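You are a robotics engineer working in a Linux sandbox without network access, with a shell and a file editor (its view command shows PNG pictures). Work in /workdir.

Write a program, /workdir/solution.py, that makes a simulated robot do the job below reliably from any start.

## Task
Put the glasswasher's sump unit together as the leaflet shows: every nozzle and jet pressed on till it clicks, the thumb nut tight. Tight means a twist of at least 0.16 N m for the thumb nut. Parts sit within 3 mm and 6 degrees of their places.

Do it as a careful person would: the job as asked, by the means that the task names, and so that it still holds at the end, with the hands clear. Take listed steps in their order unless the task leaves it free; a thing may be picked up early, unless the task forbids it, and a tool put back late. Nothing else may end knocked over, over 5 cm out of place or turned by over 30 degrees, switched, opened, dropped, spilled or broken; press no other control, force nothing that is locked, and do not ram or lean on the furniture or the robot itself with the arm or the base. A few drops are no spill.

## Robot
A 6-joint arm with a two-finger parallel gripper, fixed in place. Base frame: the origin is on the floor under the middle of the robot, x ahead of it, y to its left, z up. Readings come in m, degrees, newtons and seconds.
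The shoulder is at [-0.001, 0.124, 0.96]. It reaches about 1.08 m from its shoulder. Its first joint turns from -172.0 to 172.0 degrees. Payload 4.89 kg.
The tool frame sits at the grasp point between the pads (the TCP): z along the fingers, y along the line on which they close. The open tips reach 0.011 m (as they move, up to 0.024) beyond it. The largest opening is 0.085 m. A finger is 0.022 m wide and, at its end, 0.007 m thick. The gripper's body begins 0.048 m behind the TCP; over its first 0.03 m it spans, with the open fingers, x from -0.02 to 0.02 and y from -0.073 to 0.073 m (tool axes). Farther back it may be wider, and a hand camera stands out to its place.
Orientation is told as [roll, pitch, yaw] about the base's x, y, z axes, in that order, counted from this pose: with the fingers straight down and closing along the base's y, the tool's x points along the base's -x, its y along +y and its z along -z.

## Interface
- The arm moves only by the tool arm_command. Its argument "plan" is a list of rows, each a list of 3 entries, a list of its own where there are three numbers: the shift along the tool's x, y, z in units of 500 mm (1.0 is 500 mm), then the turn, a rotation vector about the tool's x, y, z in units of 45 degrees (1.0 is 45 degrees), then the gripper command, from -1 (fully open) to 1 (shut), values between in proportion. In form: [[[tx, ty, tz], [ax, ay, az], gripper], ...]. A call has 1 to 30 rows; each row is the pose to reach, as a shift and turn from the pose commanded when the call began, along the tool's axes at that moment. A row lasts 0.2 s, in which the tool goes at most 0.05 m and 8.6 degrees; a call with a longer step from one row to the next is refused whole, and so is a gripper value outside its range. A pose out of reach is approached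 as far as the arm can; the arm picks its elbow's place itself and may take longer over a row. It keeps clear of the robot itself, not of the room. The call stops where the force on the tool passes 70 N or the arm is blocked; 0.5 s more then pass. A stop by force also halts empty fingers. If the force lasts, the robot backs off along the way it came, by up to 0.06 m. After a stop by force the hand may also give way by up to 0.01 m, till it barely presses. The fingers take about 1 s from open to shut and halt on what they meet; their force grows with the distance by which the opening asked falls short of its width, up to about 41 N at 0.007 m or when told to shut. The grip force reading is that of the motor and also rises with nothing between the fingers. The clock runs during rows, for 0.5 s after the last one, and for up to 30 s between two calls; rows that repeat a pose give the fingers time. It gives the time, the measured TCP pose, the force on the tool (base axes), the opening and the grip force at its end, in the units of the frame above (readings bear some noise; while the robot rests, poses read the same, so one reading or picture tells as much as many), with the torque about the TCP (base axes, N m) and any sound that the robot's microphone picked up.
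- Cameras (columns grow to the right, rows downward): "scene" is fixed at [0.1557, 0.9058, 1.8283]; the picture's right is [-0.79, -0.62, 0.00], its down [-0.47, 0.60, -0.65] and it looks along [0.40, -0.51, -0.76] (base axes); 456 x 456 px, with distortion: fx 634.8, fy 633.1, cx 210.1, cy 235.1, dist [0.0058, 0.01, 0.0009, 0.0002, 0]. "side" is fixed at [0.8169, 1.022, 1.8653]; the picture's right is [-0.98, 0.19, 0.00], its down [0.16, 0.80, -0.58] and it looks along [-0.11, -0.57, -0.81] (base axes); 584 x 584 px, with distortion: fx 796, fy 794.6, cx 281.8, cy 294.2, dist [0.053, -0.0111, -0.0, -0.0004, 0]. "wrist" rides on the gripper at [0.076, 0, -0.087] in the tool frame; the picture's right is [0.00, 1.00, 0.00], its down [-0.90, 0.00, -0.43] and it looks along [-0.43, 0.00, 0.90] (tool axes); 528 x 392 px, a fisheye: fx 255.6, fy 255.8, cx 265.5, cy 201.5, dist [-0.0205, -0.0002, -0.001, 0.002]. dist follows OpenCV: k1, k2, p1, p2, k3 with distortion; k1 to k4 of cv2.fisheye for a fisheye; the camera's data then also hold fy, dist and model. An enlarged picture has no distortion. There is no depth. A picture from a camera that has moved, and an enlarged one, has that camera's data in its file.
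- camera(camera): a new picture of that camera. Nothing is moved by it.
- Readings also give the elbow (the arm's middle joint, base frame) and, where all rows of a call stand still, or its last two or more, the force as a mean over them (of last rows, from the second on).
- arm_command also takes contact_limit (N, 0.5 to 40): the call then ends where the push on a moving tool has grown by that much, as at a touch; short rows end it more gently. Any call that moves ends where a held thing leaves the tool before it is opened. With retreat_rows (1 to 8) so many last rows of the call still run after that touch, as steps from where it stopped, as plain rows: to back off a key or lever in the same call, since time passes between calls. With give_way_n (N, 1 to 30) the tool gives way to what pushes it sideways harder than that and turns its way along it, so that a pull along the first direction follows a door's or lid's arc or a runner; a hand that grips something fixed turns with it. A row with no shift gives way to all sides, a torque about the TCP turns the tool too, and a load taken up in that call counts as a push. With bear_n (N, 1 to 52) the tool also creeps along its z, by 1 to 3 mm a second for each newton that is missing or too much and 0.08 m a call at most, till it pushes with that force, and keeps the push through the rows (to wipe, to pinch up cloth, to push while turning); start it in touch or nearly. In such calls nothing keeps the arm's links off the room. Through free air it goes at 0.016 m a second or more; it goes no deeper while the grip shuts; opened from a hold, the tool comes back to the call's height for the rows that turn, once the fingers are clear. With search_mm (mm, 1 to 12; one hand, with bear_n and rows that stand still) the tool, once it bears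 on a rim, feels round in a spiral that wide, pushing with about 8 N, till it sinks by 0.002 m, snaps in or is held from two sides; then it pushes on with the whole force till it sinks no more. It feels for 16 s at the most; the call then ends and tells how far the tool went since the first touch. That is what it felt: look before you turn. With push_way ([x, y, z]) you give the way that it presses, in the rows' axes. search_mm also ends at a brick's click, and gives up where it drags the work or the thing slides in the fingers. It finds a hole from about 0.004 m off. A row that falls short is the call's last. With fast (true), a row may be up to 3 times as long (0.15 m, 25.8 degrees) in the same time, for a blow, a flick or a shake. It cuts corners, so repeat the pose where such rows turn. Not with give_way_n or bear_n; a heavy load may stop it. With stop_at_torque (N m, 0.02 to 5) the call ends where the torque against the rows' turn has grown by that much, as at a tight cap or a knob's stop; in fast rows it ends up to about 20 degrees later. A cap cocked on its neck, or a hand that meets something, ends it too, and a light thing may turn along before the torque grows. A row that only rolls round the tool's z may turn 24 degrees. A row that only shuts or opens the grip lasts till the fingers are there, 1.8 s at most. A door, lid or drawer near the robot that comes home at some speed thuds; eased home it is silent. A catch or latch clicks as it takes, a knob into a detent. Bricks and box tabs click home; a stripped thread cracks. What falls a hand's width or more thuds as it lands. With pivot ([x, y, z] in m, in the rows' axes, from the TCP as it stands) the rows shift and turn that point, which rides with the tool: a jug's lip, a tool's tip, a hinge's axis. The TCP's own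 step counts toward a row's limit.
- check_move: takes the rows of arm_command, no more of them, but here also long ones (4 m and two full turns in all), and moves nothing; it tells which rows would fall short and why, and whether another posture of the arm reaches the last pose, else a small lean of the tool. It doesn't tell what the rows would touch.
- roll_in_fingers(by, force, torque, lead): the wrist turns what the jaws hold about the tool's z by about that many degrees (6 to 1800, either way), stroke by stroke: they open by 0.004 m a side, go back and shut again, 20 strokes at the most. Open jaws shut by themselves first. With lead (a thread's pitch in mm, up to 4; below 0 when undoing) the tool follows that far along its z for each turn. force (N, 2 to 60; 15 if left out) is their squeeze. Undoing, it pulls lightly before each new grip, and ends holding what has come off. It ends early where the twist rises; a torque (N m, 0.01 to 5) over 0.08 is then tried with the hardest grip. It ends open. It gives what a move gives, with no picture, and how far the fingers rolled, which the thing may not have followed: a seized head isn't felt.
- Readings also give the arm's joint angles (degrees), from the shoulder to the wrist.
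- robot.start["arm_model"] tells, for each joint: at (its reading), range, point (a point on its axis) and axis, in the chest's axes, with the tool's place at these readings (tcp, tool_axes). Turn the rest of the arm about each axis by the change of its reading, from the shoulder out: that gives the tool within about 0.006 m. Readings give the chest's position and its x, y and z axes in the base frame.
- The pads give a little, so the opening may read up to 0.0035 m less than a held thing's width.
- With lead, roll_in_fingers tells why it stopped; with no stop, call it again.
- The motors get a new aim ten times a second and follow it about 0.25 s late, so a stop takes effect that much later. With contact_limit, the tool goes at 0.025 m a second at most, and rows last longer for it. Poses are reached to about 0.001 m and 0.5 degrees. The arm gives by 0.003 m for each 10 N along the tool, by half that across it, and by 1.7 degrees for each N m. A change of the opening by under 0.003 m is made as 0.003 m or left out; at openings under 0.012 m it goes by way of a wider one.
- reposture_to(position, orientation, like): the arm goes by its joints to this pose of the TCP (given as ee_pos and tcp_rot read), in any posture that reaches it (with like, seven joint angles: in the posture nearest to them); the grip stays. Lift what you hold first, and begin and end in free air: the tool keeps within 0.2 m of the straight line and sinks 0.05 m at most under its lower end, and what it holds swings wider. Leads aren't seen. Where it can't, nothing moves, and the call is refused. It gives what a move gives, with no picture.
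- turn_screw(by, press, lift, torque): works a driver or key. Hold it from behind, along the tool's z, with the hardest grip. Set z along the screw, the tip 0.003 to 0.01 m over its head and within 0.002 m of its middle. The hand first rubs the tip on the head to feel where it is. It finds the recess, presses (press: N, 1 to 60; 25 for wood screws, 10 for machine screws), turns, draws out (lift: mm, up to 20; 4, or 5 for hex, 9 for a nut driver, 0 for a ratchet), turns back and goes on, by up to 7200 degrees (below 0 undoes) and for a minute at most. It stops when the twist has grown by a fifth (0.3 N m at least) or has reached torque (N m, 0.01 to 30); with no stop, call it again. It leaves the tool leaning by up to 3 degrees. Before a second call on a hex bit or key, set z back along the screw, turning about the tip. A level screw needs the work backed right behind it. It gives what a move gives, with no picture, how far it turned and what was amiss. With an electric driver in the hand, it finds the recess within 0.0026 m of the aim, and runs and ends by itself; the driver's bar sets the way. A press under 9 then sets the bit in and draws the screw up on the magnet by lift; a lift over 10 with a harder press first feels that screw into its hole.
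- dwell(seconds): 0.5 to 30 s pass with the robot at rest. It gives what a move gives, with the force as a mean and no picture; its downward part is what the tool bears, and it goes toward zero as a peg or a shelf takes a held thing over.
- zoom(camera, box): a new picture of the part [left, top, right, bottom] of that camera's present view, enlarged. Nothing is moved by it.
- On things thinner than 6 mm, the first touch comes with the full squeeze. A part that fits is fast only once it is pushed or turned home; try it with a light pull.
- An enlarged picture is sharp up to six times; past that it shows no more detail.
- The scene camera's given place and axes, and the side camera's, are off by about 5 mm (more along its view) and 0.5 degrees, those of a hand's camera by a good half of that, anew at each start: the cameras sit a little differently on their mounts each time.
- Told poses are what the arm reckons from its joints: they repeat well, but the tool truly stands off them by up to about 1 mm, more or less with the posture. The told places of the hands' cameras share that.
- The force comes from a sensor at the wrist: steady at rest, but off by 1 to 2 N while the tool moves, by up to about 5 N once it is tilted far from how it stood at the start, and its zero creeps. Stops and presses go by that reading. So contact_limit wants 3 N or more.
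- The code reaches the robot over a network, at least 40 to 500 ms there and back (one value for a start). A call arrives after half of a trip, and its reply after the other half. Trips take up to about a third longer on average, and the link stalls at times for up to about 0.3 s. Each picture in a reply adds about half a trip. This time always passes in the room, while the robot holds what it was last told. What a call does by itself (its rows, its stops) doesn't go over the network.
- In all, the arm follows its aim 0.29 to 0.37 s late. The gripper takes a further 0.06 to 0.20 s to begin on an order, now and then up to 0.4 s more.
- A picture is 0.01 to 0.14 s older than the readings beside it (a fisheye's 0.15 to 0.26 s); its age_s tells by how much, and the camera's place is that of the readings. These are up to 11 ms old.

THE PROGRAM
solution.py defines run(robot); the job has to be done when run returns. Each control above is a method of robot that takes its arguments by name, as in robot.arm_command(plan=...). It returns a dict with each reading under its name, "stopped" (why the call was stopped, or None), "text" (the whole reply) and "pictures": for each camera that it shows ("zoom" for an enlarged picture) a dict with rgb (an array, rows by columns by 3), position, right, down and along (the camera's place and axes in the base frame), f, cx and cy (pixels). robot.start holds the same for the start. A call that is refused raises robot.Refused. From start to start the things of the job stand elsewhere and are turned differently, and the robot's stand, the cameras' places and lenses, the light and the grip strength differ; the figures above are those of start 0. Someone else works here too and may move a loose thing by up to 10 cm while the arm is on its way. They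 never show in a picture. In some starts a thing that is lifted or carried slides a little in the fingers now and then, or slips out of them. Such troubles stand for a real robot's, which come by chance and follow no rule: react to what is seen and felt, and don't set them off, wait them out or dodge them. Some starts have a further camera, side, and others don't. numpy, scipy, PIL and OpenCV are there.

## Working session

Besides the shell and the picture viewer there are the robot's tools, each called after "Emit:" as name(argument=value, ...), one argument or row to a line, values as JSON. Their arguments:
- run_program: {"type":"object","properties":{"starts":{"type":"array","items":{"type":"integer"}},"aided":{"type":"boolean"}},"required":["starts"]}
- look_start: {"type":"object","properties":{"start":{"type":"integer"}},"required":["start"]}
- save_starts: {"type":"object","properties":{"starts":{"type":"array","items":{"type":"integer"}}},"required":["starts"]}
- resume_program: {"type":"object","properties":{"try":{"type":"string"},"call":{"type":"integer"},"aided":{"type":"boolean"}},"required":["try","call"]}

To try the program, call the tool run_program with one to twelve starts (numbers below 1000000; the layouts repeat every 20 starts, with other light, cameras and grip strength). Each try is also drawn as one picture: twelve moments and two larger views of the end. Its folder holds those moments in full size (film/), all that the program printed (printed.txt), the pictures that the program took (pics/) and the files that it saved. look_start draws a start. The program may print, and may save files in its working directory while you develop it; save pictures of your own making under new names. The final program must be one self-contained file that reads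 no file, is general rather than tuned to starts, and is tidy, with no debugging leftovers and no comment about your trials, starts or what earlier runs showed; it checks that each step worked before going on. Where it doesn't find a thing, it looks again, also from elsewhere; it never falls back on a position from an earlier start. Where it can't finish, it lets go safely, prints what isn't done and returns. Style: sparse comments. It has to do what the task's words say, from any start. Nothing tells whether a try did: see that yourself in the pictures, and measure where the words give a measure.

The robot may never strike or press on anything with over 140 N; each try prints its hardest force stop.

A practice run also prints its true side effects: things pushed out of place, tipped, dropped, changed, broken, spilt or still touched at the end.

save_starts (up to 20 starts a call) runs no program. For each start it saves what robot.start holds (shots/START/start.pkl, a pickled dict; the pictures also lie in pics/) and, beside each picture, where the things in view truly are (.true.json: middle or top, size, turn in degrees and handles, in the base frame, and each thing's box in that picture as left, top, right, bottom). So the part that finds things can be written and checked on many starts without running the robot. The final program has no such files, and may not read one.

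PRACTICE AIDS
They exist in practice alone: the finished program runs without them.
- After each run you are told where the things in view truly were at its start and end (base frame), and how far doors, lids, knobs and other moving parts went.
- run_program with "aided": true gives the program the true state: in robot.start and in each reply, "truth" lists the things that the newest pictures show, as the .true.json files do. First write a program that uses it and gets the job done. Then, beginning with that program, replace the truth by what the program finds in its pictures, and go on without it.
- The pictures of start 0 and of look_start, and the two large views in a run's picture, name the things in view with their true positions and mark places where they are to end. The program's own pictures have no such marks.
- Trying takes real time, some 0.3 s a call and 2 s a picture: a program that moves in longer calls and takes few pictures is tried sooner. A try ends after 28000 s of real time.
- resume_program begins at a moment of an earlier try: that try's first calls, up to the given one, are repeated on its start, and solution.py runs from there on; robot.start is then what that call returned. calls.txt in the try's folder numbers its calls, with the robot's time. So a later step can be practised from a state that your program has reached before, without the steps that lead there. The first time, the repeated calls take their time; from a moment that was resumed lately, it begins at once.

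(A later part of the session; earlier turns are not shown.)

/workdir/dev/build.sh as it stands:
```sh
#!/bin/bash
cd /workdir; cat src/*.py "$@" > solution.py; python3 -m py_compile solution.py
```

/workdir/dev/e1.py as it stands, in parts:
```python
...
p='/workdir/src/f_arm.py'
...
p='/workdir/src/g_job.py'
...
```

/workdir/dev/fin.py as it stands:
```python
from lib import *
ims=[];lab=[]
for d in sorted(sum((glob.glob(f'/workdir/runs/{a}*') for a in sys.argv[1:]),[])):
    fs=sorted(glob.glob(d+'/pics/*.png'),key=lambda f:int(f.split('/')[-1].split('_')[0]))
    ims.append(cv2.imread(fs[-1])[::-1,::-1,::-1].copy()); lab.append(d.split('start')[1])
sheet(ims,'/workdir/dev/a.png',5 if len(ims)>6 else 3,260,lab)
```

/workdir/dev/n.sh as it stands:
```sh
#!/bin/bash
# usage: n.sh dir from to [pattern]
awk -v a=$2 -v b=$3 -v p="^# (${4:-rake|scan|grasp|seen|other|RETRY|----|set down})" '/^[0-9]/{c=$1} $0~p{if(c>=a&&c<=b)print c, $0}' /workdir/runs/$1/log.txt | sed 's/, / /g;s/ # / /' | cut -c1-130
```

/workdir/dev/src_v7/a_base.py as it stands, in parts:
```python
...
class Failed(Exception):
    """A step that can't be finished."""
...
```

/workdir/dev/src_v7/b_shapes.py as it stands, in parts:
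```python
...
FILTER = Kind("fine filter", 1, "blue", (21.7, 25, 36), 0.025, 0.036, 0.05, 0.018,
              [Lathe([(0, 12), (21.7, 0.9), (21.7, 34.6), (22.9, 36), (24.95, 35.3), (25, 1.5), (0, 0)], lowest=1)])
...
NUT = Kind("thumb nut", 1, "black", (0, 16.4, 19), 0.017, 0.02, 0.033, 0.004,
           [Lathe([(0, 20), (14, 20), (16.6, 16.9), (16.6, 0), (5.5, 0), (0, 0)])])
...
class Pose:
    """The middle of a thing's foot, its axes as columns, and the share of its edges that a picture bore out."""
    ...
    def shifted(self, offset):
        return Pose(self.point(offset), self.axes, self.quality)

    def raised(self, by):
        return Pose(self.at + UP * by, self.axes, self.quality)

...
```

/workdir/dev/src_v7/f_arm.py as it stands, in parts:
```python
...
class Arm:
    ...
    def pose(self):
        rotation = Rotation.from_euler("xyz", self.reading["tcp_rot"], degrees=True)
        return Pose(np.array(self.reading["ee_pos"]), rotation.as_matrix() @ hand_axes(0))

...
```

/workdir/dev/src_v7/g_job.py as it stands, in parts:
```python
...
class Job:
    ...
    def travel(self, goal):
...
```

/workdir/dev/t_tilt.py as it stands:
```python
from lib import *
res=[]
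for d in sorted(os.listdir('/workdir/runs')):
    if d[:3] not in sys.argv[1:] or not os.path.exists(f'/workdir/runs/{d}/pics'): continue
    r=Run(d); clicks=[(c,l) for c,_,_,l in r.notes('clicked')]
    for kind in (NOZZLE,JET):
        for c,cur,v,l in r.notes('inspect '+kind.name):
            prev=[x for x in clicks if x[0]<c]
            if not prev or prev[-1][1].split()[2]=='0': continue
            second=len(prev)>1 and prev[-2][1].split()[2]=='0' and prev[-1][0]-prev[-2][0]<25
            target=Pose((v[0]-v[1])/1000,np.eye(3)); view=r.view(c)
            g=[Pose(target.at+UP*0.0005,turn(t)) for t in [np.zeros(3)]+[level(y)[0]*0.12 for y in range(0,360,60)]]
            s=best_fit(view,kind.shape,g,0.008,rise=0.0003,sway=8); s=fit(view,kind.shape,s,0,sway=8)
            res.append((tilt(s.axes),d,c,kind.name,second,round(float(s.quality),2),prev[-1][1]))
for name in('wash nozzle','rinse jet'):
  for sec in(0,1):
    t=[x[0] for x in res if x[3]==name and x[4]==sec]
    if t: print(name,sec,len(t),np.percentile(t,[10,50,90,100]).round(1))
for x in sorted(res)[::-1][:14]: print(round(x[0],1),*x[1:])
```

Emit:
run_program(
  starts=[115,116,117,118,119,120,121,122,123,124,125,126],
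)

```text
start 115: the program ran to its end; ended at 984 s after 512 calls; force stops 0; side effects: none; picture: runs/061_start115/film.png
truly, at the start (base frame, m): sump plate middle [0.496, -0.377, 0.799], turned -135.0 degrees; fine filter middle [0.411, -0.614, 0.744], turned -135.0 degrees; scrap strainer middle [0.111, -0.653, 0.74], turned -157.0 degrees; overflow pipe middle [0.309, -0.708, 0.751], turned -135.0 degrees; bearing ring middle [0.699, -0.278, 0.736], turned -137.0 degrees; wash arm middle [0.74, -0.125, 0.739], turned 133.0 degrees; spacer bush middle [0.368, -0.273, 0.728], turned -49.0 degrees; rinse arm middle [0.69, -0.171, 0.737], turned 133.0 degrees; bearing ring middle [0.648, -0.223, 0.736], turned -137.0 degrees; wash nozzle middle [0.094, -0.537, 0.728], turned 161.0 degrees; wash nozzle middle [0.561, -0.548, 0.728], turned 108.0 degrees; wash nozzle middle [0.214, -0.497, 0.734], turned 44.0 degrees; wash nozzle middle [0.252, -0.812, 0.728], turned -98.0 degrees; rinse jet middle [0.295, -0.373, 0.728], turned 79.0 degrees; rinse jet middle [0.201, -0.766, 0.728], turned 115.0 degrees; rinse jet middle [0.172, -0.488, 0.728], turned -158.0 degrees
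truly, at the end (base frame, m): sump plate middle [0.496, -0.377, 0.799], turned -135.0 degrees; fine filter middle [0.521, -0.282, 0.76], turned -130.0 degrees; scrap strainer middle [0.52, -0.282, 0.774], turned -102.0 degrees; overflow pipe middle [0.401, -0.402, 0.767], turned -130.0 degrees; bearing ring middle [0.496, -0.377, 0.862], turned -154.0 degrees; wash arm middle [0.495, -0.376, 0.813], turned 45.0 degrees; spacer bush middle [0.495, -0.376, 0.832], turned -34.0 degrees; rinse arm middle [0.496, -0.377, 0.851], turned 135.0 degrees; bearing ring middle [0.495, -0.376, 0.797], turned -155.0 degrees; wash nozzle middle [0.414, -0.457, 0.826], turned -114.0 degrees; wash nozzle middle [0.453, -0.418, 0.826], turned 23.0 degrees; wash nozzle middle [0.538, -0.334, 0.826], turned 143.0 degrees; wash nozzle middle [0.577, -0.295, 0.826], turned -118.0 degrees; rinse jet middle [0.535, -0.415, 0.862], turned 105.0 degrees; rinse jet middle [0.572, -0.453, 0.862], turned 166.0 degrees; rinse jet middle [0.419, -0.3, 0.862], turned -99.0 degrees

start 116: the program ran to its end; ended at 1034 s after 515 calls; force stops 0; side effects: none; picture: runs/061_start116/film.png
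truly, at the start (base frame, m): sump plate middle [0.617, 0.234, 0.799], turned -90.0 degrees; fine filter middle [0.725, 0.006, 0.744], turned -90.0 degrees; scrap strainer middle [0.736, -0.223, 0.74], turned -13.0 degrees; overflow pipe middle [0.494, -0.229, 0.745], turned 117.0 degrees; bearing ring middle [0.733, 0.442, 0.736], turned -89.0 degrees; wash arm middle [0.646, 0.575, 0.739], turned -179.0 degrees; spacer bush middle [0.514, 0.425, 0.734], turned -103.0 degrees; rinse arm middle [0.647, 0.507, 0.737], turned -179.0 degrees; bearing ring middle [0.658, 0.441, 0.736], turned -89.0 degrees; wash nozzle middle [0.665, -0.212, 0.728], turned -17.0 degrees; wash nozzle middle [0.598, -0.231, 0.728], turned 175.0 degrees; wash nozzle middle [0.477, 0.173, 0.728], turned 179.0 degrees; wash nozzle middle [0.446, -0.161, 0.728], turned -180.0 degrees; rinse jet middle [0.452, 0.219, 0.728], turned -134.0 degrees; rinse jet middle [0.457, 0.366, 0.728], turned 58.0 degrees; rinse jet middle [0.488, -0.117, 0.734], turned -22.0 degrees
truly, at the end (base frame, m): sump plate middle [0.678, 0.234, 0.799], turned -90.0 degrees; fine filter middle [0.63, 0.32, 0.76], turned -54.0 degrees; scrap strainer middle [0.63, 0.319, 0.774], turned 37.0 degrees; overflow pipe middle [0.628, 0.149, 0.767], turned 167.0 degrees; bearing ring middle [0.678, 0.234, 0.862], turned -90.0 degrees; wash arm middle [0.678, 0.234, 0.813], turned 89.0 degrees; spacer bush middle [0.678, 0.234, 0.832], turned -113.0 degrees; rinse arm middle [0.678, 0.234, 0.851], turned 180.0 degrees; bearing ring middle [0.678, 0.234, 0.797], turned -91.0 degrees; wash nozzle middle [0.678, 0.294, 0.826], turned 111.0 degrees; wash nozzle middle [0.679, 0.349, 0.826], turned -59.0 degrees; wash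 nozzle middle [0.677, 0.174, 0.827], turned 141.0 degrees; wash nozzle middle [0.676, 0.119, 0.826], turned -71.0 degrees; rinse jet middle [0.623, 0.234, 0.862], turned -145.0 degrees; rinse jet middle [0.733, 0.234, 0.862], turned 26.0 degrees; rinse jet middle [0.786, 0.234, 0.862], turned 114.0 degrees
Trying again: the fine filter has slid in the fingers
Trying again: the rinse jet slipped out of the fingers

start 117: the program ran to its end; ended at 833 s after 449 calls; force stops 0; side effects: none; picture: runs/061_start117/film.png
truly, at the start (base frame, m): sump plate middle [0.667, 0.034, 0.799], turned -90.0 degrees; fine filter middle [0.775, -0.194, 0.744], turned -90.0 degrees; scrap strainer middle [0.659, -0.424, 0.74], turned -34.0 degrees; overflow pipe middle [0.769, -0.332, 0.751], turned -90.0 degrees; bearing ring middle [0.754, 0.254, 0.736], turned -86.0 degrees; wash arm middle [0.66, 0.382, 0.739], turned -176.0 degrees; spacer bush middle [0.745, 0.46, 0.728], turned -153.0 degrees; rinse arm middle [0.665, 0.314, 0.737], turned -176.0 degrees; bearing ring middle [0.679, 0.249, 0.736], turned -86.0 degrees; wash nozzle middle [0.484, 0.03, 0.728], turned 159.0 degrees; wash nozzle middle [0.532, -0.002, 0.728], turned 20.0 degrees; wash nozzle middle [0.49, -0.041, 0.728], turned 59.0 degrees; wash nozzle middle [0.504, -0.194, 0.728], turned -47.0 degrees; rinse jet middle [0.865, 0.039, 0.728], turned 100.0 degrees; rinse jet middle [0.503, -0.085, 0.728], turned -62.0 degrees; rinse jet middle [0.491, -0.296, 0.728], turned 19.0 degrees
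truly, at the end (base frame, m): sump plate middle [0.667, 0.034, 0.799], turned -90.0 degrees; fine filter middle [0.618, 0.119, 0.76], turned -80.0 degrees; scrap strainer middle [0.617, 0.12, 0.774], turned 16.0 degrees; overflow pipe middle [0.618, -0.051, 0.767], turned -78.0 degrees; bearing ring middle [0.667, 0.034, 0.862], turned -106.0 degrees; wash arm middle [0.666, 0.034, 0.813], turned 91.0 degrees; spacer bush middle [0.666, 0.034, 0.832], turned 168.0 degrees; rinse arm middle [0.667, 0.034, 0.851], turned -180.0 degrees; bearing ring middle [0.666, 0.034, 0.797], turned -108.0 degrees; wash nozzle middle [0.666, 0.094, 0.826], turned -69.0 degrees; wash nozzle middle [0.667, -0.026, 0.826], turned -70.0 degrees; wash nozzle middle [0.667, -0.081, 0.826], turned 28.0 degrees; wash nozzle middle [0.665, 0.149, 0.826], turned 43.0 degrees; rinse jet middle [0.612, 0.034, 0.862], turned 130.0 degrees; rinse jet middle [0.722, 0.034, 0.862], turned -42.0 degrees; rinse jet middle [0.559, 0.034, 0.862], turned 20.0 degrees

start 118: the program ran to its end; ended at 1020 s after 479 calls; force stops 0; side effects: none; picture: runs/061_start118/film.png
truly, at the start (base frame, m): sump plate middle [0.617, 0.084, 0.799], turned -90.0 degrees; fine filter middle [0.725, -0.144, 0.744], turned -90.0 degrees; scrap strainer middle [0.845, -0.301, 0.74], turned 78.0 degrees; overflow pipe middle [0.761, -0.008, 0.745], turned -98.0 degrees; bearing ring middle [0.729, 0.304, 0.736], turned -92.0 degrees; wash arm middle [0.648, 0.44, 0.739], turned 178.0 degrees; spacer bush middle [0.765, 0.144, 0.728], turned -135.0 degrees; rinse arm middle [0.646, 0.372, 0.737], turned 178.0 degrees; bearing ring middle [0.654, 0.306, 0.736], turned -92.0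 degrees; wash nozzle middle [0.462, -0.133, 0.728], turned 17.0 degrees; wash nozzle middle [0.585, -0.366, 0.728], turned 112.0 degrees; wash nozzle middle [0.437, -0.326, 0.728], turned -46.0 degrees; wash nozzle middle [0.528, -0.376, 0.728], turned -15.0 degrees; rinse jet middle [0.69, -0.403, 0.728], turned -104.0 degrees; rinse jet middle [0.456, -0.05, 0.728], turned -85.0 degrees; rinse jet middle [0.47, -0.01, 0.728], turned 128.0 degrees
truly, at the end (base frame, m): sump plate middle [0.617, 0.084, 0.799], turned -90.0 degrees; fine filter middle [0.568, 0.169, 0.76], turned -80.0 degrees; scrap strainer middle [0.568, 0.169, 0.774], turned 118.0 degrees; overflow pipe middle [0.567, -0.001, 0.767], turned -128.0 degrees; bearing ring middle [0.617, 0.084, 0.862], turned -101.0 degrees; wash arm middle [0.616, 0.084, 0.813], turned 90.0 degrees; spacer bush middle [0.616, 0.084, 0.832], turned -145.0 degrees; rinse arm middle [0.616, 0.084, 0.851], turned -180.0 degrees; bearing ring middle [0.616, 0.084, 0.797], turned -112.0 degrees; wash nozzle middle [0.616, 0.024, 0.826], turned -100.0 degrees; wash nozzle middle [0.616, -0.031, 0.826], turned 91.0 degrees; wash nozzle middle [0.616, 0.144, 0.826], turned 32.0 degrees; wash nozzle middle [0.616, 0.199, 0.826], turned 101.0 degrees; rinse jet middle [0.724, 0.084, 0.862], turned -50.0 degrees; rinse jet middle [0.671, 0.084, 0.862], turned -64.0 degrees; rinse jet middle [0.561, 0.084, 0.862], turned 148.0 degrees
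Trying again: the wash nozzle isn't where it was

start 119: the program ran to its end; ended at 1161 s after 544 calls; force stops 0; side effects: none; picture: runs/061_start119/film.png
truly, at the start (base frame, m): sump plate middle [0.603, -0.256, 0.799], turned -136.0 degrees; fine filter middle [0.517, -0.508, 0.744], turned -135.0 degrees; scrap strainer middle [0.465, -0.561, 0.746], turned -135.0 degrees; overflow pipe middle [0.288, -0.595, 0.745], turned -114.0 degrees; bearing ring middle [0.827, -0.18, 0.736], turned -135.0 degrees; wash arm middle [0.862, -0.025, 0.739], turned 135.0 degrees; spacer bush middle [0.473, -0.151, 0.728], turned 103.0 degrees; rinse arm middle [0.814, -0.073, 0.737], turned 135.0 degrees; bearing ring middle [0.774, -0.127, 0.736], turned -135.0 degrees; wash nozzle middle [0.52, -0.707, 0.728], turned 88.0 degrees; wash nozzle middle [0.162, -0.452, 0.728], turned 126.0 degrees; wash nozzle middle [0.391, -0.23, 0.728], turned 43.0 degrees; wash nozzle middle [0.245, -0.455, 0.734], turned 145.0 degrees; rinse jet middle [0.675, -0.393, 0.728], turned -30.0 degrees; rinse jet middle [0.726, -0.411, 0.728], turned -27.0 degrees; rinse jet middle [0.278, -0.428, 0.734], turned 133.0 degrees
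truly, at the end (base frame, m): sump plate middle [0.603, -0.256, 0.799], turned -136.0 degrees; fine filter middle [0.63, -0.161, 0.76], turned -111.0 degrees; scrap strainer middle [0.63, -0.16, 0.774], turned -100.0 degrees; overflow pipe middle [0.507, -0.279, 0.767], turned -69.0 degrees; bearing ring middle [0.604, -0.256, 0.862], turned -141.0 degrees; wash arm middle [0.603, -0.255, 0.813], turned 44.0 degrees; spacer bush middle [0.603, -0.256, 0.832], turned 107.0 degrees; rinse arm middle [0.604, -0.256, 0.851], turned 134.0 degrees; bearing ring middle [0.603, -0.256, 0.797], turned -152.0 degrees; wash nozzle middle [0.521, -0.336, 0.826], turned 28.0 degrees; wash nozzle middle [0.685, -0.175, 0.826], turned -114.0 degrees; wash nozzle middle [0.56, -0.297, 0.826], turned -42.0 degrees; wash nozzle middle [0.646, -0.214, 0.826], turned -102.0 degrees; rinse jet middle [0.642, -0.295, 0.862], turned -36.0 degrees; rinse jet middle [0.565, -0.217, 0.862], turned -54.0 degrees; rinse jet middle [0.528, -0.179, 0.862], turned 138.0 degrees
Trying again: the thumb nut has slid in the fingers

start 120: the program ran to its end; ended at 913 s after 489 calls; force stops 0; side effects: none; picture: runs/061_start120/film.png
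truly, at the start (base frame, m): sump plate middle [0.666, 0.241, 0.799], turned -90.0 degrees; fine filter middle [0.775, 0.006, 0.744], turned -90.0 degrees; scrap strainer middle [0.824, 0.201, 0.74], turned -10.0 degrees; overflow pipe middle [0.533, -0.24, 0.745], turned -111.0 degrees; bearing ring middle [0.766, 0.461, 0.736], turned -89.0 degrees; wash arm middle [0.679, 0.593, 0.739], turned -179.0 degrees; spacer bush middle [0.507, 0.227, 0.728], turned 177.0 degrees; rinse arm middle [0.68, 0.525, 0.737], turned -179.0 degrees; bearing ring middle [0.691, 0.459, 0.736], turned -89.0 degrees; wash nozzle middle [0.792, -0.225, 0.728], turned -5.0 degrees; wash nozzle middle [0.489, -0.072, 0.728], turned 21.0 degrees; wash nozzle middle [0.497, 0.13, 0.728], turned 137.0 degrees; wash nozzle middle [0.927, -0.076, 0.728], turned 100.0 degrees; rinse jet middle [0.502, -0.004, 0.728], turned 46.0 degrees; rinse jet middle [0.548, -0.029, 0.734], turned 91.0 degrees; rinse jet middle [0.648, -0.225, 0.728], turned 67.0 degrees
truly, at the end (base frame, m): sump plate middle [0.666, 0.24, 0.799], turned -90.0 degrees; fine filter middle [0.616, 0.326, 0.76], turned -50.0 degrees; scrap strainer middle [0.615, 0.326, 0.774], turned 10.0 degrees; overflow pipe middle [0.616, 0.156, 0.767], turned -62.0 degrees; bearing ring middle [0.666, 0.24, 0.862], turned -89.0 degrees; wash arm middle [0.665, 0.241, 0.813], turned 91.0 degrees; spacer bush middle [0.666, 0.24, 0.832], turned 178.0 degrees; rinse arm middle [0.666, 0.24, 0.851], turned -180.0 degrees; bearing ring middle [0.666, 0.24, 0.797], turned -98.0 degrees; wash nozzle middle [0.664, 0.356, 0.826], turned 118.0 degrees; wash nozzle middle [0.664, 0.301, 0.826], turned 113.0 degrees; wash nozzle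 middle [0.666, 0.181, 0.826], turned 108.0 degrees; wash nozzle middle [0.667, 0.126, 0.826], turned 160.0 degrees; rinse jet middle [0.558, 0.239, 0.862], turned 47.0 degrees; rinse jet middle [0.721, 0.24, 0.862], turned 91.0 degrees; rinse jet middle [0.774, 0.24, 0.862], turned 98.0 degrees
Trying again: the wash nozzle isn't where it was

start 121: the program ran to its end; ended at 1043 s after 519 calls; force stops 0; side effects: none; picture: runs/061_start121/film.png
truly, at the start (base frame, m): sump plate middle [0.704, 0.136, 0.799], turned -88.0 degrees; fine filter middle [0.825, -0.094, 0.744], turned -90.0 degrees; scrap strainer middle [0.825, -0.168, 0.746], turned -90.0 degrees; overflow pipe middle [0.819, -0.232, 0.751], turned -90.0 degrees; bearing ring middle [0.821, 0.35, 0.736], turned -89.0 degrees; wash arm middle [0.733, 0.482, 0.739], turned -179.0 degrees; spacer bush middle [0.552, 0.225, 0.728], turned -87.0 degrees; rinse arm middle [0.734, 0.415, 0.737], turned -179.0 degrees; bearing ring middle [0.746, 0.349, 0.736], turned -89.0 degrees; wash nozzle middle [0.547, -0.154, 0.728], turned 168.0 degrees; wash nozzle middle [0.552, 0.024, 0.728], turned -147.0 degrees; wash nozzle middle [0.547, -0.328, 0.728], turned -59.0 degrees; wash nozzle middle [0.918, -0.295, 0.728], turned -159.0 degrees; rinse jet middle [0.604, -0.331, 0.728], turned 2.0 degrees; rinse jet middle [0.815, -0.358, 0.728], turned 174.0 degrees; rinse jet middle [0.533, -0.015, 0.728], turned -177.0 degrees
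truly, at the end (base frame, m): sump plate middle [0.704, 0.136, 0.799], turned -88.0 degrees; fine filter middle [0.652, 0.22, 0.76], turned -58.0 degrees; scrap strainer middle [0.652, 0.22, 0.774], turned -58.0 degrees; overflow pipe middle [0.656, 0.05, 0.767], turned -69.0 degrees; bearing ring middle [0.705, 0.136, 0.862], turned -97.0 degrees; wash arm middle [0.704, 0.137, 0.813], turned 91.0 degrees; spacer bush middle [0.704, 0.136, 0.832], turned -96.0 degrees; rinse arm middle [0.705, 0.136, 0.851], turned -179.0 degrees; bearing ring middle [0.704, 0.136, 0.797], turned -97.0 degrees; wash nozzle middle [0.703, 0.197, 0.826], turned -102.0 degrees; wash nozzle middle [0.704, 0.077, 0.826], turned 83.0 degrees; wash nozzle middle [0.702, 0.252, 0.826], turned 82.0 degrees; wash nozzle middle [0.705, 0.022, 0.826], turned 155.0 degrees; rinse jet middle [0.597, 0.134, 0.862], turned 48.0 degrees; rinse jet middle [0.813, 0.139, 0.862], turned -120.0 degrees; rinse jet middle [0.65, 0.135, 0.862], turned -155.0 degrees
Trying again: the scrap strainer isn't where it was

start 122: the program ran to its end; ended at 1090 s after 511 calls; force stops 0; side effects: none; picture: runs/061_start122/film.png
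truly, at the start (base frame, m): sump plate middle [0.567, 0.034, 0.799], turned -90.0 degrees; fine filter middle [0.675, -0.194, 0.744], turned -90.0 degrees; scrap strainer middle [0.382, -0.293, 0.74], turned -103.0 degrees; overflow pipe middle [0.651, -0.43, 0.745], turned 73.0 degrees; bearing ring middle [0.65, 0.243, 0.736], turned -91.0 degrees; wash arm middle [0.567, 0.379, 0.739], turned 179.0 degrees; spacer bush middle [0.391, 0.006, 0.728], turned -146.0 degrees; rinse arm middle [0.566, 0.311, 0.737], turned 179.0 degrees; bearing ring middle [0.575, 0.244, 0.736], turned -91.0 degrees; wash nozzle middle [0.44, -0.183, 0.734], turned 124.0 degrees; wash nozzle middle [0.581, -0.421, 0.728], turned -37.0 degrees; wash nozzle middle [0.421, 0.064, 0.728], turned -93.0 degrees; wash nozzle middle [0.389, -0.059, 0.728], turned -23.0 degrees; rinse jet middle [0.439, -0.224, 0.734], turned -51.0 degrees; rinse jet middle [0.391, -0.128, 0.728], turned 103.0 degrees; rinse jet middle [0.489, -0.436, 0.728], turned -84.0 degrees
truly, at the end (base frame, m): sump plate middle [0.567, 0.034, 0.799], turned -90.0 degrees; fine filter middle [0.518, 0.119, 0.76], turned -80.0 degrees; scrap strainer middle [0.518, 0.118, 0.774], turned -43.0 degrees; overflow pipe middle [0.517, -0.051, 0.767], turned 103.0 degrees; bearing ring middle [0.567, 0.033, 0.862], turned -112.0 degrees; wash arm middle [0.566, 0.034, 0.813], turned 90.0 degrees; spacer bush middle [0.566, 0.034, 0.832], turned -137.0 degrees; rinse arm middle [0.567, 0.034, 0.851], turned 180.0 degrees; bearing ring middle [0.567, 0.035, 0.797], turned -120.0 degrees; wash nozzle middle [0.567, -0.081, 0.826], turned 75.0 degrees; wash nozzle middle [0.566, 0.149, 0.826], turned 111.0 degrees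; wash nozzle middle [0.567, -0.026, 0.826], turned -172.0 degrees; wash nozzle middle [0.566, 0.094, 0.826], turned 123.0 degrees; rinse jet middle [0.622, 0.033, 0.862], turned -2.0 degrees; rinse jet middle [0.512, 0.034, 0.862], turned 143.0 degrees; rinse jet middle [0.459, 0.034, 0.862], turned -29.0 degrees

start 123: the program ran to its end; ended at 1008 s after 488 calls; force stops 0; side effects: none; picture: runs/061_start123/film.png
truly, at the start (base frame, m): sump plate middle [0.617, 0.184, 0.799], turned -90.0 degrees; fine filter middle [0.723, -0.036, 0.744], turned -92.0 degrees; scrap strainer middle [0.721, -0.11, 0.746], turned -92.0 degrees; overflow pipe middle [0.759, -0.261, 0.745], turned -85.0 degrees; bearing ring middle [0.7, 0.402, 0.736], turned -88.0 degrees; wash arm middle [0.619, 0.529, 0.739], turned -172.0 degrees; spacer bush middle [0.46, 0.306, 0.728], turned -68.0 degrees; rinse arm middle [0.612, 0.465, 0.737], turned -178.0 degrees; bearing ring middle [0.625, 0.399, 0.736], turned -88.0 degrees; wash nozzle middle [0.485, -0.127, 0.734], turned -24.0 degrees; wash nozzle middle [0.774, 0.071, 0.728], turned 9.0 degrees; wash nozzle middle [0.899, -0.082, 0.728], turned 67.0 degrees; wash nozzle middle [0.431, -0.138, 0.728], turned 146.0 degrees; rinse jet middle [0.438, -0.025, 0.728], turned -44.0 degrees; rinse jet middle [0.472, 0.076, 0.728], turned -1.0 degrees; rinse jet middle [0.685, -0.272, 0.728], turned -9.0 degrees
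truly, at the end (base frame, m): sump plate middle [0.617, 0.184, 0.799], turned -90.0 degrees; fine filter middle [0.568, 0.269, 0.76], turned -63.0 degrees; scrap strainer middle [0.568, 0.27, 0.774], turned -61.0 degrees; overflow pipe middle [0.567, 0.099, 0.767], turned -35.0 degrees; bearing ring middle [0.617, 0.184, 0.862], turned -97.0 degrees; wash arm middle [0.616, 0.184, 0.813], turned 89.0 degrees; spacer bush middle [0.616, 0.184, 0.832], turned -90.0 degrees; rinse arm middle [0.617, 0.184, 0.851], turned -180.0 degrees; bearing ring middle [0.617, 0.184, 0.797], turned -100.0 degrees; wash nozzle middle [0.617, 0.244, 0.826], turned 145.0 degrees; wash nozzle middle [0.615, 0.124, 0.826], turned -72.0 degrees; wash nozzle middle [0.618, 0.299, 0.826], turned 58.0 degrees; wash nozzle middle [0.615, 0.069, 0.826], turned -123.0 degrees; rinse jet middle [0.672, 0.184, 0.862], turned -43.0 degrees; rinse jet middle [0.562, 0.184, 0.862], turned 9.0 degrees; rinse jet middle [0.509, 0.184, 0.862], turned 16.0 degrees
Trying again: the fine filter isn't where it was

start 124: the program ran to its end; ended at 1084 s after 573 calls; force stops 0; side effects: none; picture: runs/061_start124/film.png
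truly, at the start (base frame, m): sump plate middle [0.567, 0.134, 0.799], turned -90.0 degrees; fine filter middle [0.675, -0.094, 0.744], turned -90.0 degrees; scrap strainer middle [0.675, -0.168, 0.746], turned -90.0 degrees; overflow pipe middle [0.512, -0.339, 0.745], turned -6.0 degrees; bearing ring middle [0.654, 0.361, 0.736], turned -91.0 degrees; wash arm middle [0.571, 0.497, 0.739], turned 179.0 degrees; spacer bush middle [0.44, 0.369, 0.734], turned -122.0 degrees; rinse arm middle [0.57, 0.429, 0.737], turned 179.0 degrees; bearing ring middle [0.579, 0.363, 0.736], turned -91.0 degrees; wash nozzle middle [0.393, 0.032, 0.728], turned 121.0 degrees; wash nozzle middle [0.395, -0.269, 0.728], turned -102.0 degrees; wash nozzle middle [0.425, 0.171, 0.728], turned 24.0 degrees; wash nozzle middle [0.585, -0.309, 0.728], turned -34.0 degrees; rinse jet middle [0.424, -0.339, 0.728], turned -108.0 degrees; rinse jet middle [0.69, -0.314, 0.728], turned -178.0 degrees; rinse jet middle [0.706, 0.079, 0.728], turned -143.0 degrees
truly, at the end (base frame, m): sump plate middle [0.567, 0.134, 0.799], turned -90.0 degrees; fine filter middle [0.518, 0.219, 0.76], turned -60.0 degrees; scrap strainer middle [0.517, 0.219, 0.774], turned -60.0 degrees; overflow pipe middle [0.517, 0.049, 0.767], turned 34.0 degrees; bearing ring middle [0.567, 0.133, 0.862], turned -90.0 degrees; wash arm middle [0.566, 0.134, 0.813], turned 90.0 degrees; spacer bush middle [0.566, 0.134, 0.832], turned -121.0 degrees; rinse arm middle [0.567, 0.133, 0.851], turned 180.0 degrees; bearing ring middle [0.566, 0.134, 0.797], turned -112.0 degrees; wash nozzle middle [0.566, 0.194, 0.826], turned -128.0 degrees; wash nozzle middle [0.567, 0.019, 0.826], turned -12.0 degrees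; wash nozzle middle [0.567, 0.074, 0.826], turned -66.0 degrees; wash nozzle middle [0.566, 0.249, 0.826], turned -142.0 degrees; rinse jet middle [0.675, 0.133, 0.862], turned -27.0 degrees; rinse jet middle [0.459, 0.134, 0.862], turned -109.0 degrees; rinse jet middle [0.512, 0.134, 0.862], turned 140.0 degrees
Trying again: the fingers didn't get the wash nozzle
Trying again: the wash nozzle slipped out of the fingers
Trying again: the wash nozzle has slid in the fingers

start 125: the program ran to its end; ended at 1225 s after 576 calls; force stops 0; side effects: none; picture: runs/061_start125/film.png
truly, at the start (base frame, m): sump plate middle [0.667, 0.184, 0.799], turned -90.0 degrees; fine filter middle [0.775, -0.044, 0.744], turned -90.0 degrees; scrap strainer middle [0.637, -0.287, 0.74], turned -122.0 degrees; overflow pipe middle [0.889, -0.261, 0.745], turned 167.0 degrees; bearing ring middle [0.758, 0.405, 0.736], turned -88.0 degrees; wash arm middle [0.669, 0.536, 0.739], turned -178.0 degrees; spacer bush middle [0.82, 0.275, 0.728], turned -159.0 degrees; rinse arm middle [0.671, 0.468, 0.737], turned -178.0 degrees; bearing ring middle [0.683, 0.403, 0.736], turned -88.0 degrees; wash nozzle middle [0.757, -0.275, 0.728], turned 3.0 degrees; wash nozzle middle [0.875, -0.19, 0.728], turned 31.0 degrees; wash nozzle middle [0.491, 0.147, 0.728], turned 10.0 degrees; wash nozzle middle [0.481, -0.242, 0.728], turned 66.0 degrees; rinse jet middle [0.482, -0.126, 0.728], turned 161.0 degrees; rinse jet middle [0.539, -0.294, 0.728], turned -81.0 degrees; rinse jet middle [0.819, 0.188, 0.728], turned -121.0 degrees
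truly, at the end (base frame, m): sump plate middle [0.667, 0.184, 0.799], turned -90.0 degrees; fine filter middle [0.617, 0.27, 0.76], turned -67.0 degrees; scrap strainer middle [0.617, 0.27, 0.774], turned -63.0 degrees; overflow pipe middle [0.616, 0.099, 0.767], turned -144.0 degrees; bearing ring middle [0.667, 0.184, 0.862], turned -87.0 degrees; wash arm middle [0.666, 0.184, 0.813], turned 90.0 degrees; spacer bush middle [0.666, 0.184, 0.832], turned -168.0 degrees; rinse arm middle [0.668, 0.184, 0.851], turned -180.0 degrees; bearing ring middle [0.666, 0.184, 0.797], turned -88.0 degrees; wash nozzle middle [0.666, 0.299, 0.826], turned 134.0 degrees; wash nozzle middle [0.666, 0.244, 0.826], turned 153.0 degrees; wash nozzle middle [0.666, 0.124, 0.826], turned -79.0 degrees; wash nozzle middle [0.666, 0.069, 0.826], turned 17.0 degrees; rinse jet middle [0.56, 0.184, 0.862], turned 161.0 degrees; rinse jet middle [0.776, 0.184, 0.862], turned -30.0 degrees; rinse jet middle [0.723, 0.184, 0.862], turned 115.0 degrees
Trying again: the fingers met something
Trying again: the fine filter isn't where it was

start 126: the program ran to its end; ended at 1129 s after 552 calls; force stops 0; side effects: none; picture: runs/061_start126/film.png
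truly, at the start (base frame, m): sump plate middle [0.621, 0.151, 0.799], turned -90.0 degrees; fine filter middle [0.725, -0.094, 0.744], turned -90.0 degrees; scrap strainer middle [0.862, -0.217, 0.74], turned -150.0 degrees; overflow pipe middle [0.719, -0.232, 0.751], turned -90.0 degrees; bearing ring middle [0.712, 0.358, 0.736], turned -90.0 degrees; wash arm middle [0.627, 0.492, 0.739], turned 180.0 degrees; spacer bush middle [0.786, 0.293, 0.728], turned -17.0 degrees; rinse arm middle [0.627, 0.424, 0.737], turned 180.0 degrees; bearing ring middle [0.637, 0.358, 0.736], turned -90.0 degrees; wash nozzle middle [0.587, -0.081, 0.734], turned -90.0 degrees; wash nozzle middle [0.44, 0.103, 0.728], turned -95.0 degrees; wash nozzle middle [0.75, -0.314, 0.728], turned 11.0 degrees; wash nozzle middle [0.433, 0.054, 0.728], turned -163.0 degrees; rinse jet middle [0.49, -0.308, 0.728], turned -54.0 degrees; rinse jet middle [0.487, -0.212, 0.734], turned -15.0 degrees; rinse jet middle [0.488, -0.154, 0.734], turned -164.0 degrees
truly, at the end (base frame, m): sump plate middle [0.621, 0.151, 0.799], turned -90.0 degrees; fine filter middle [0.572, 0.237, 0.76], turned -40.0 degrees; scrap strainer middle [0.572, 0.237, 0.774], turned -150.0 degrees; overflow pipe middle [0.572, 0.066, 0.767], turned -90.0 degrees; bearing ring middle [0.622, 0.151, 0.862], turned -90.0 degrees; wash arm middle [0.621, 0.151, 0.813], turned 90.0 degrees; spacer bush middle [0.621, 0.151, 0.832], turned -28.0 degrees; rinse arm middle [0.622, 0.151, 0.851], turned -180.0 degrees; bearing ring middle [0.621, 0.152, 0.797], turned -90.0 degrees; wash nozzle middle [0.621, 0.036, 0.826], turned -104.0 degrees; wash nozzle middle [0.621, 0.091, 0.826], turned 105.0 degrees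; wash nozzle middle [0.62, 0.266, 0.826], turned 1.0 degrees; wash nozzle middle [0.62, 0.211, 0.826], turned -63.0 degrees; rinse jet middle [0.73, 0.152, 0.862], turned 12.0 degrees; rinse jet middle [0.677, 0.152, 0.862], turned 25.0 degrees; rinse jet middle [0.567, 0.151, 0.862], turned -133.0 degrees
```

```bash
cd /workdir; python3 dev/sum.py 061; for d in runs/061*; do echo -n "$(grep -c 'heard: snap' $d/log.txt) "; done; echo; cd dev; python3 t_tilt.py 061 | head -8; python3 fin.py 061
```

```text
== 061_start115 190:noclick; 239:noclick; 320:left21.9; 367:nut proud -0.2; 512:askew [-0.2 -0.6] 
== 061_start116 65:held(filter 0.8 [-0.2 -0.0 -6.3] [0.0 -0.1 0.0]); 65:!fine filter has slid in the fingers; 354:held(nut 0.47 [0.1 0.1 0.1] [-0.1 0.1 -0.0]); 365:nut proud -0.0; 466:!rinse jet slipped out of the fingers; 515:askew [-0.2 -0.5] 
== 061_start117 43:left12.6; 45:left12.1; 333:nut proud 0.2; 399:held(jet 0.55 [6.3 0.1 -5.9] [0.2 5.0 0.0]); 449:askew [-0.2 0.3]; (:left x4) 
== 061_start118 121:seen(nozzle 0.06 [4.5 6.6 0.0]); 121:!wash nozzle isn't where it was; 282:left38.3; 345:nut proud 0.0; 384:held(jet 0.57 [1.5 -0.7 -1.9] [1.2 0.9 -0.0]); 479:askew [0.0 -0.2] 
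== 061_start119 351:held(nut 0.55 [-0.0 -0.2 -2.5] [0.1 0.2 -0.0]); 351:!thumb nut has slid in the fingers; 381:nut proud -0.2; 384:inspect(nut 0.47 [-0.1 0.1 0.1]); 528:askew [0.3 -1.1]; 544:askew [-0.2 -0.2] 
== 061_start120 164:held(nozzle 0.69 [0.2 -0.0 -2.0] [-0.2 -0.8 0.0]); 214:noclick; 216:held(nozzle 0.56 [-1.4 -0.3 -4.3] [1.4 -11.1 -0.1]); 216:depth 3.7; 236:seen(nozzle 0.01 [3.6 -10.2 -0.0]); 236:!wash nozzle isn't where it was; 356:nut proud -0.1; 473:held(jet 0.68 [-0.4 -0.0 1.7] [0.8 0.1 0.0]); 489:askew [0.2 0.9] 
== 061_start121 42:held(pipe 0.46 [0.7 0.5 -1.3] [-0.0 0.2 0.0]); 73:seen(strainer 0.01 [1.2 0.8 -0.0]); 73:!scrap strainer isn't where it was; 312:left22.1; 314:left22.4; 359:nut proud -0.5; 519:askew [0.2 -0.6] 
== 061_start122 351:nut proud -0.1; 511:askew [0.0 0.3] 
== 061_start123 41:held(pipe 0.46 [0.3 -0.0 -0.6] [-0.1 0.7 0.0]); 51:seen(filter 0.09 [0.4 -9.7 -0.0]); 51:!fine filter isn't where it was; 272:left38.9; 340:nut proud -0.5; 488:askew [0.2 -0.9] 
== 061_start124 41:held(pipe 0.47 [0.6 -0.1 -0.8] [-0.1 0.4 0.0]); 113:held(arm 0.68 [-1.7 -0.1 0.9] [-0.3 -0.8 -0.1]); 217:!fingers didn't get the wash nozzle; 228:!wash nozzle slipped out of the fingers; 240:set(nozzle 0 90 27.6); 277:held(nozzle 0.68 [-0.0 -0.0 2.4] [-0.5 -0.5 0.0]); 277:!wash nozzle has slid in the fingers; 388:nut proud 0.5; 573:askew [-0.2 0.3] 
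== 061_start125 85:held(pipe 0.47 [-0.2 0.3 0.6] [-0.1 -0.2 0.0]); 98:!fingers met something; 101:seen(filter 0.05 [8.5 -3.4 0.0]); 101:!fine filter isn't where it was; 176:held(arm 0.71 [-0.3 0.1 2.9] [-0.3 -0.6 -5.0]); 423:nut proud -0.2; 576:askew [0.1 0.1] 
== 061_start126 290:noclick; 367:nut proud -0.5; 552:askew [0.1 0.3] 
8 8 8 8 8 8 8 8 8 8 8 8 
wash nozzle 0 47 [0.2 0.4 1.2 4.4]
wash nozzle 1 1 [1.8 1.8 1.8 1.8]
rinse jet 0 48 [0.6 0.7 1.  3.1]
4.4 061_start115 178 wash nozzle False 0.79 # clicked 1 -2.0
4.1 061_start115 225 wash nozzle False 0.8 # clicked 1 0.6
3.6 061_start126 276 wash nozzle False 0.67 # clicked 1 -2.0
3.1 061_start125 574 rinse jet False 0.66 # clicked 1 -3.6
2.9 061_start116 513 rinse jet False 0.65 # clicked 1 -2.4
```

View /workdir/dev/a.png

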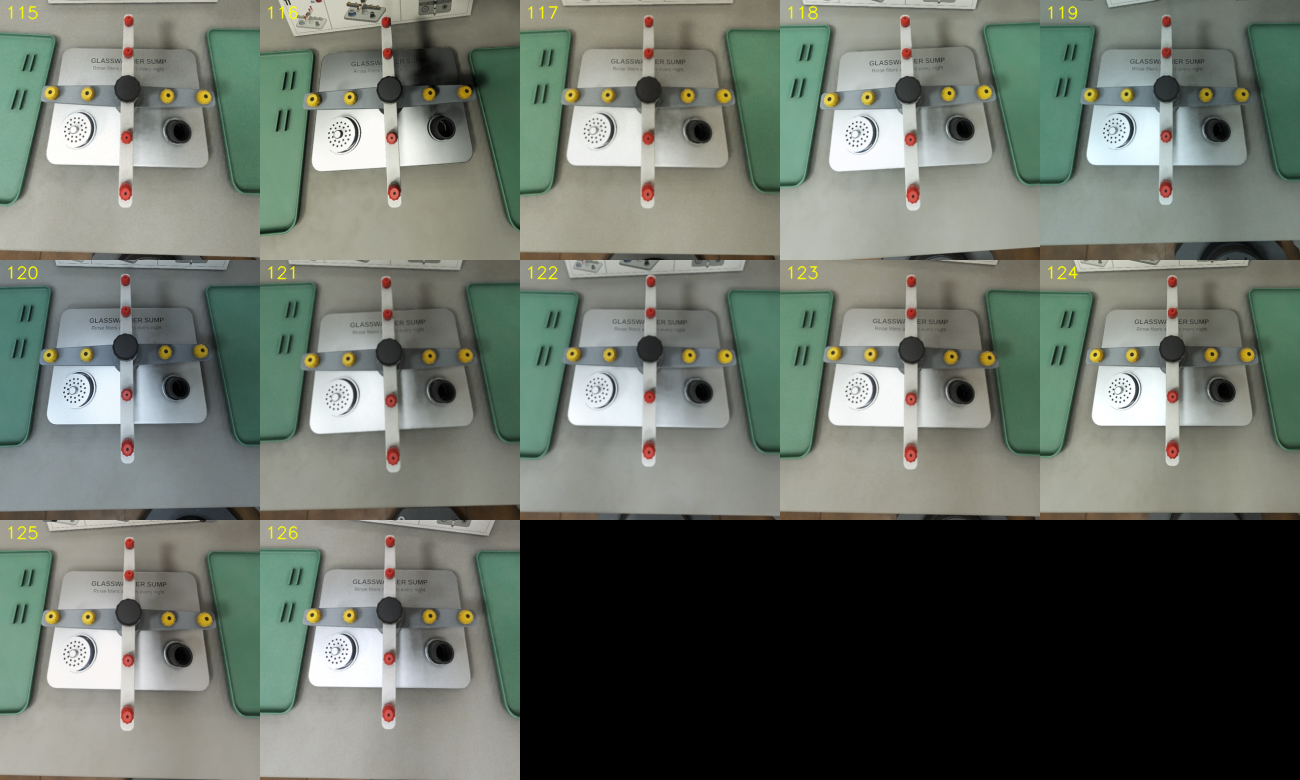

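```bash
cd /workdir; dev/n.sh 061_start116 0 70 'misfit|seat|plate|moved|RETRY|----|scan'; sed -n 1,8p runs/061_start116/log.txt | cut -c1-140; echo; dev/n.sh 061_start116 505 515 'inspect|clicked|final|swing'; echo; dev/n.sh 061_start125 0 105 'misfit|seat|plate|moved|RETRY|----|scan|seen'; dev/n.sh 061_start125 560 576 'inspect|clicked|swing'; echo; dev/n.sh 061_start124 205 290 'moved|RETRY|----|scan|seen|set down|grasp|held'
```

```text
28 misfit 0.1 10
37 ---- overflow pipe
45 seat q=0.73 at=[678.7 234.1 719.7] d=[0.4 0.0 0.2] r=[-0.0 0.0 -0.0]
55 ---- fine filter
63 seat q=0.74 at=[678.6 234.2 719.6] d=[0.3 0.1 0.1] r=[0.0 0.0 0.0]
65 RETRY the fine filter has slid in the fingers
1 mv plan=12 t=4 [619.3, 227.7, 1057.4] [0.1, -0.1, -3.2] F [0.1, 0.2, 0.8] M [-0.03, 0.02, 0.0] w=85.3 | joints allow a turn about the tool
2 zoom
3 mv plan=14 t=8 [619.4, 264.3, 1047.2] [0.1, 0.0, 86.8] F [0.3, -0.5, 0.8] M [0.07, 0.03, -0.02] w=85.3 | mean force: [0.12, -0.36, 0.77] j
4 zoom
5 mv plan=6 t=10 [617.2, 234.4, 912.4] [0.1, 0.0, 86.8] F [-0.5, 0.2, 0.5] M [-0.04, -0.07, 0.0] w=85.3 | mean force: [0.05, 0.1, 0.2] joint
6 zoom
7 mv plan=17 t=14 [618.9, 228.0, 1057.7] [0.0, 0.1, -3.2] F [0.1, 0.4, 0.4] M [-0.06, 0.01, 0.0] w=85.3 | joints allow a turn about the tool
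8 zoom

506 clicked 1 -2.4
513 inspect rinse jet q=0.64 at=[785.9 233.8 854.5] d=[-0.4 0.3 0.0] r=[0.8 -0.2 -0.0]
515 swing q=0.77 at=[677.4 233.5 800.5] d=[-0.8 -0.5 -0.0] r=[-0.0 -0.0 -0.5]
515 swing q=0.86 at=[678.3 234.1 840.5] d=[0.1 0.0 -0.0] r=[-0.0 0.0 -0.2]
515 final wash nozzle q=0.69 at=[676.8 173.8 818.5] d=[-0.7 -0.3 -0.0] r=[-0.0 -0.0 0.0]
515 final wash nozzle q=0.89 at=[678.2 293.4 818.5] d=[-0.9 -0.6 -0.0] r=[-0.0 -0.0 0.0]
515 final wash nozzle q=0.75 at=[675.9 119.1 818.5] d=[-0.8 -0.0 -0.0] r=[-0.0 -0.0 0.0]
515 final wash nozzle q=0.83 at=[678.9 348.3 818.5] d=[-0.9 -0.8 -0.0] r=[0.0 -0.0 -0.0]
515 final thumb nut q=0.95 at=[678.0 233.8 865.5] d=[-0.2 -0.3 -0.0] r=[0.0 -0.0 0.0]
515 final rinse jet q=0.96 at=[623.3 234.6 854.5] d=[0.0 0.1 -0.0] r=[0.0 0.0 -0.0]
515 final rinse jet q=0.79 at=[732.8 233.7 854.5] d=[-0.5 0.1 -0.0] r=[-0.0 -0.0 0.0]
515 final rinse jet q=0.94 at=[570.6 234.9 854.5] d=[0.3 -0.0 -0.0] r=[-0.0 0.0 0.0]
515 final rinse jet q=0.89 at=[785.6 233.3 854.5] d=[-0.7 0.1 -0.0] r=[-0.0 -0.0 0.0]

22 misfit 0.1 10
36 scan overflow pipe 0.92 q=0.33 at=[823.3 192.6 735.8] d=[51.1 12.9 -31.0] r=[92.9 50.3 -92.8]
39 scan overflow pipe 0.63 q=0.33 at=[403.6 213.1 735.6] d=[-4.5 24.0 -9.3] r=[70.5 67.9 -71.0]
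44 scan overflow pipe 0.92 q=0.32 at=[752.4 201.6 757.8] d=[-12.2 7.3 -9.0] r=[-0.3 90.1 0.3]
45 scan overflow pipe 0.53 q=0.28 at=[524.8 326.9 735.7] d=[-30.0 -5.0 -9.1] r=[-1.4 89.8 1.3]
48 scan overflow pipe 0.52 q=0.23 at=[402.0 3.1 737.3] d=[-6.9 -10.8 -7.5] r=[-55.6 79.2 53.8]
55 scan overflow pipe 0.91 q=0.33 at=[954.9 639.5 735.3] d=[-21.4 7.4 -9.5] r=[0.1 88.9 -0.1]
58 scan overflow pipe 1.04 q=0.41 at=[648.1 240.0 741.7] d=[5.7 -11.2 -25.1] r=[-1.2 -0.7 -0.0]
59 scan overflow pipe 0.70 q=0.33 at=[665.9 327.0 761.3] d=[18.0 12.4 -5.5] r=[-132.6 8.9 115.7]
60 scan overflow pipe 0.62 q=0.36 at=[777.4 355.3 738.4] d=[-28.8 11.7 -6.5] r=[-6.4 94.8 5.2]
63 scan overflow pipe 0.70 q=0.28 at=[945.4 -56.1 736.0] d=[-27.1 -2.7 -8.8] r=[6.4 90.1 -6.4]
66 scan overflow pipe 0.38 q=0.00 at=[422.7 -119.8 719.8] d=[0.0 0.0 -25.0] r=[0.0 0.0 0.0]
69 scan overflow pipe 0.91 q=0.32 at=[1003.5 536.5 735.2] d=[-20.0 8.9 -9.6] r=[0.2 88.7 -0.2]
70 scan overflow pipe 0.71 q=0.30 at=[1144.1 628.2 735.8] d=[-0.6 11.9 -9.0] r=[-0.3 90.0 0.3]
71 scan overflow pipe 0.61 q=0.35 at=[1174.7 598.4 735.1] d=[-28.1 -6.1 -9.7] r=[0.5 88.4 -0.5]
74 scan overflow pipe 1.69 q=0.84 at=[889.4 -260.4 719.9] d=[-8.3 11.0 -24.9] r=[0.5 0.4 -0.0]
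74 ---- overflow pipe
76 seen q=0.63 at=[889.5 -261.1 719.8] d=[0.1 -0.8 -0.0] r=[-0.0 -0.0 0.0]
83 seat q=0.74 at=[668.0 183.7 719.7] d=[0.7 -0.4 -0.1] r=[0.0 -0.0 0.0]
94 ---- fine filter
96 seen q=0.94 at=[775.2 -44.1 726.0] d=[-0.4 -0.7 0.2] r=[-0.0 -0.0 -0.0]
98 RETRY the fingers met something
99 ---- fine filter
101 seen q=0.05 at=[783.7 -47.5 726.0] d=[8.5 -3.4 0.0] r=[-0.0 0.0 0.0]
101 RETRY the fine filter isn't where it was
102 ---- fine filter
105 scan fine filter 1.91 q=0.94 at=[755.8 -97.3 725.8] d=[0.4 2.1 -18.0] r=[-0.6 0.3 -0.0]
567 clicked 1 -3.6
574 inspect rinse jet q=0.64 at=[775.3 183.9 854.8] d=[0.0 0.1 -0.0] r=[-0.2 -0.4 0.0]
576 swing q=0.82 at=[666.4 184.0 800.8] d=[-0.8 -0.1 -0.0] r=[-0.0 -0.0 0.1]
576 swing q=0.85 at=[667.7 183.8 840.8] d=[0.5 -0.2 -0.0] r=[-0.0 0.0 0.1]

211 ---- wash nozzle
211 grasp 10 [2.0 0.0 33.0] 4.0
213 seen q=0.68 at=[585.2 -310.0 719.5] d=[0.8 -0.9 0.0] r=[-0.0 -0.0 -0.0]
217 RETRY the fingers didn't get the wash nozzle
218 ---- wash nozzle
221 scan wash nozzle 1.84 q=0.92 at=[646.7 -304.5 719.6] d=[0.1 0.5 -7.9] r=[-0.2 0.3 0.0]
221 grasp 18 [6.0 -0.0 28.0] 8.4
223 seen q=0.68 at=[647.1 -305.0 719.6] d=[0.4 -0.4 -0.0] r=[0.0 -0.0 0.0]
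228 RETRY the wash nozzle slipped out of the fingers
231 ---- wash nozzle
234 scan wash nozzle 1.64 q=0.69 at=[694.2 -343.3 729.4] d=[6.7 0.2 1.9] r=[-122.9 8.9 123.0]
234 grasp 25 [-0.0 8.0 24.0] 7.3
236 seen q=0.74 at=[694.1 -344.5 729.4] d=[-0.1 -1.2 0.1] r=[0.0 0.0 0.1]
240 set down 0 90 27.6
245 ---- wash nozzle
248 scan wash nozzle 1.47 q=0.62 at=[515.8 -110.0 735.2] d=[7.5 -0.0 1.7] r=[127.6 0.1 -126.9]
248 grasp 33 [-7.0 0.0 28.0] 28.0
250 seen q=0.72 at=[516.4 -110.2 735.3] d=[0.6 -0.2 0.1] r=[-0.0 0.0 0.2]
256 set down 56 1 18.2
261 ---- wash nozzle
265 scan wash nozzle 1.80 q=0.96 at=[507.5 -150.0 728.1] d=[0.1 -0.5 -5.4] r=[0.1 0.5 -90.1]
265 grasp 0 [0.0 0.0 26.0] 47.2
267 seen q=0.82 at=[507.4 -150.0 728.1] d=[-0.1 -0.0 -0.1] r=[0.0 -0.0 -0.0]
277 held q=0.68 at=[-0.1 -0.0 29.2] d=[-0.0 -0.0 2.4] r=[-0.5 -0.5 0.0]
277 RETRY the wash nozzle has slid in the fingers
278 set down 0 1 35.9
283 ---- wash nozzle
286 scan wash nozzle 1.84 q=0.99 at=[508.5 -110.5 725.5] d=[-0.7 0.2 -8.0] r=[-0.0 0.4 -0.0]
286 grasp 0 [0.0 -0.0 26.0] 40.1
288 seen q=0.78 at=[508.9 -111.4 725.6] d=[0.4 -0.9 0.1] r=[-0.0 -0.0 0.0]
```

```bash
cd /workdir && cat > dev/x_giveup.py <<'EOF'

_Job2 = Job
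class Job(_Job2):
    n_rest = 0
    n_well = 0
    def held_well(self, seat):
        self.n_well += 1
        if seat.kind is FILTER:
            self.travel(self.arm.aim.raised(0.08).shifted([0.05, 0.1, 0]))
            raise Failed("test: giving up with the filter in hand")
        return self.n_well > 1 and super().held_well(seat)
    def resting_place(self):
        home = super().resting_place()
        self.n_rest += 1
        if self.n_rest == 1:
            nut = next(p for p in self.loose if p.kind is NUT)
            home = Pose(np.append(nut.pose.at[:2], home.at[2]), home.axes)
        return home
EOF
dev/build.sh dev/x_debug.py dev/x_giveup.py
```

```text
(no output)
```

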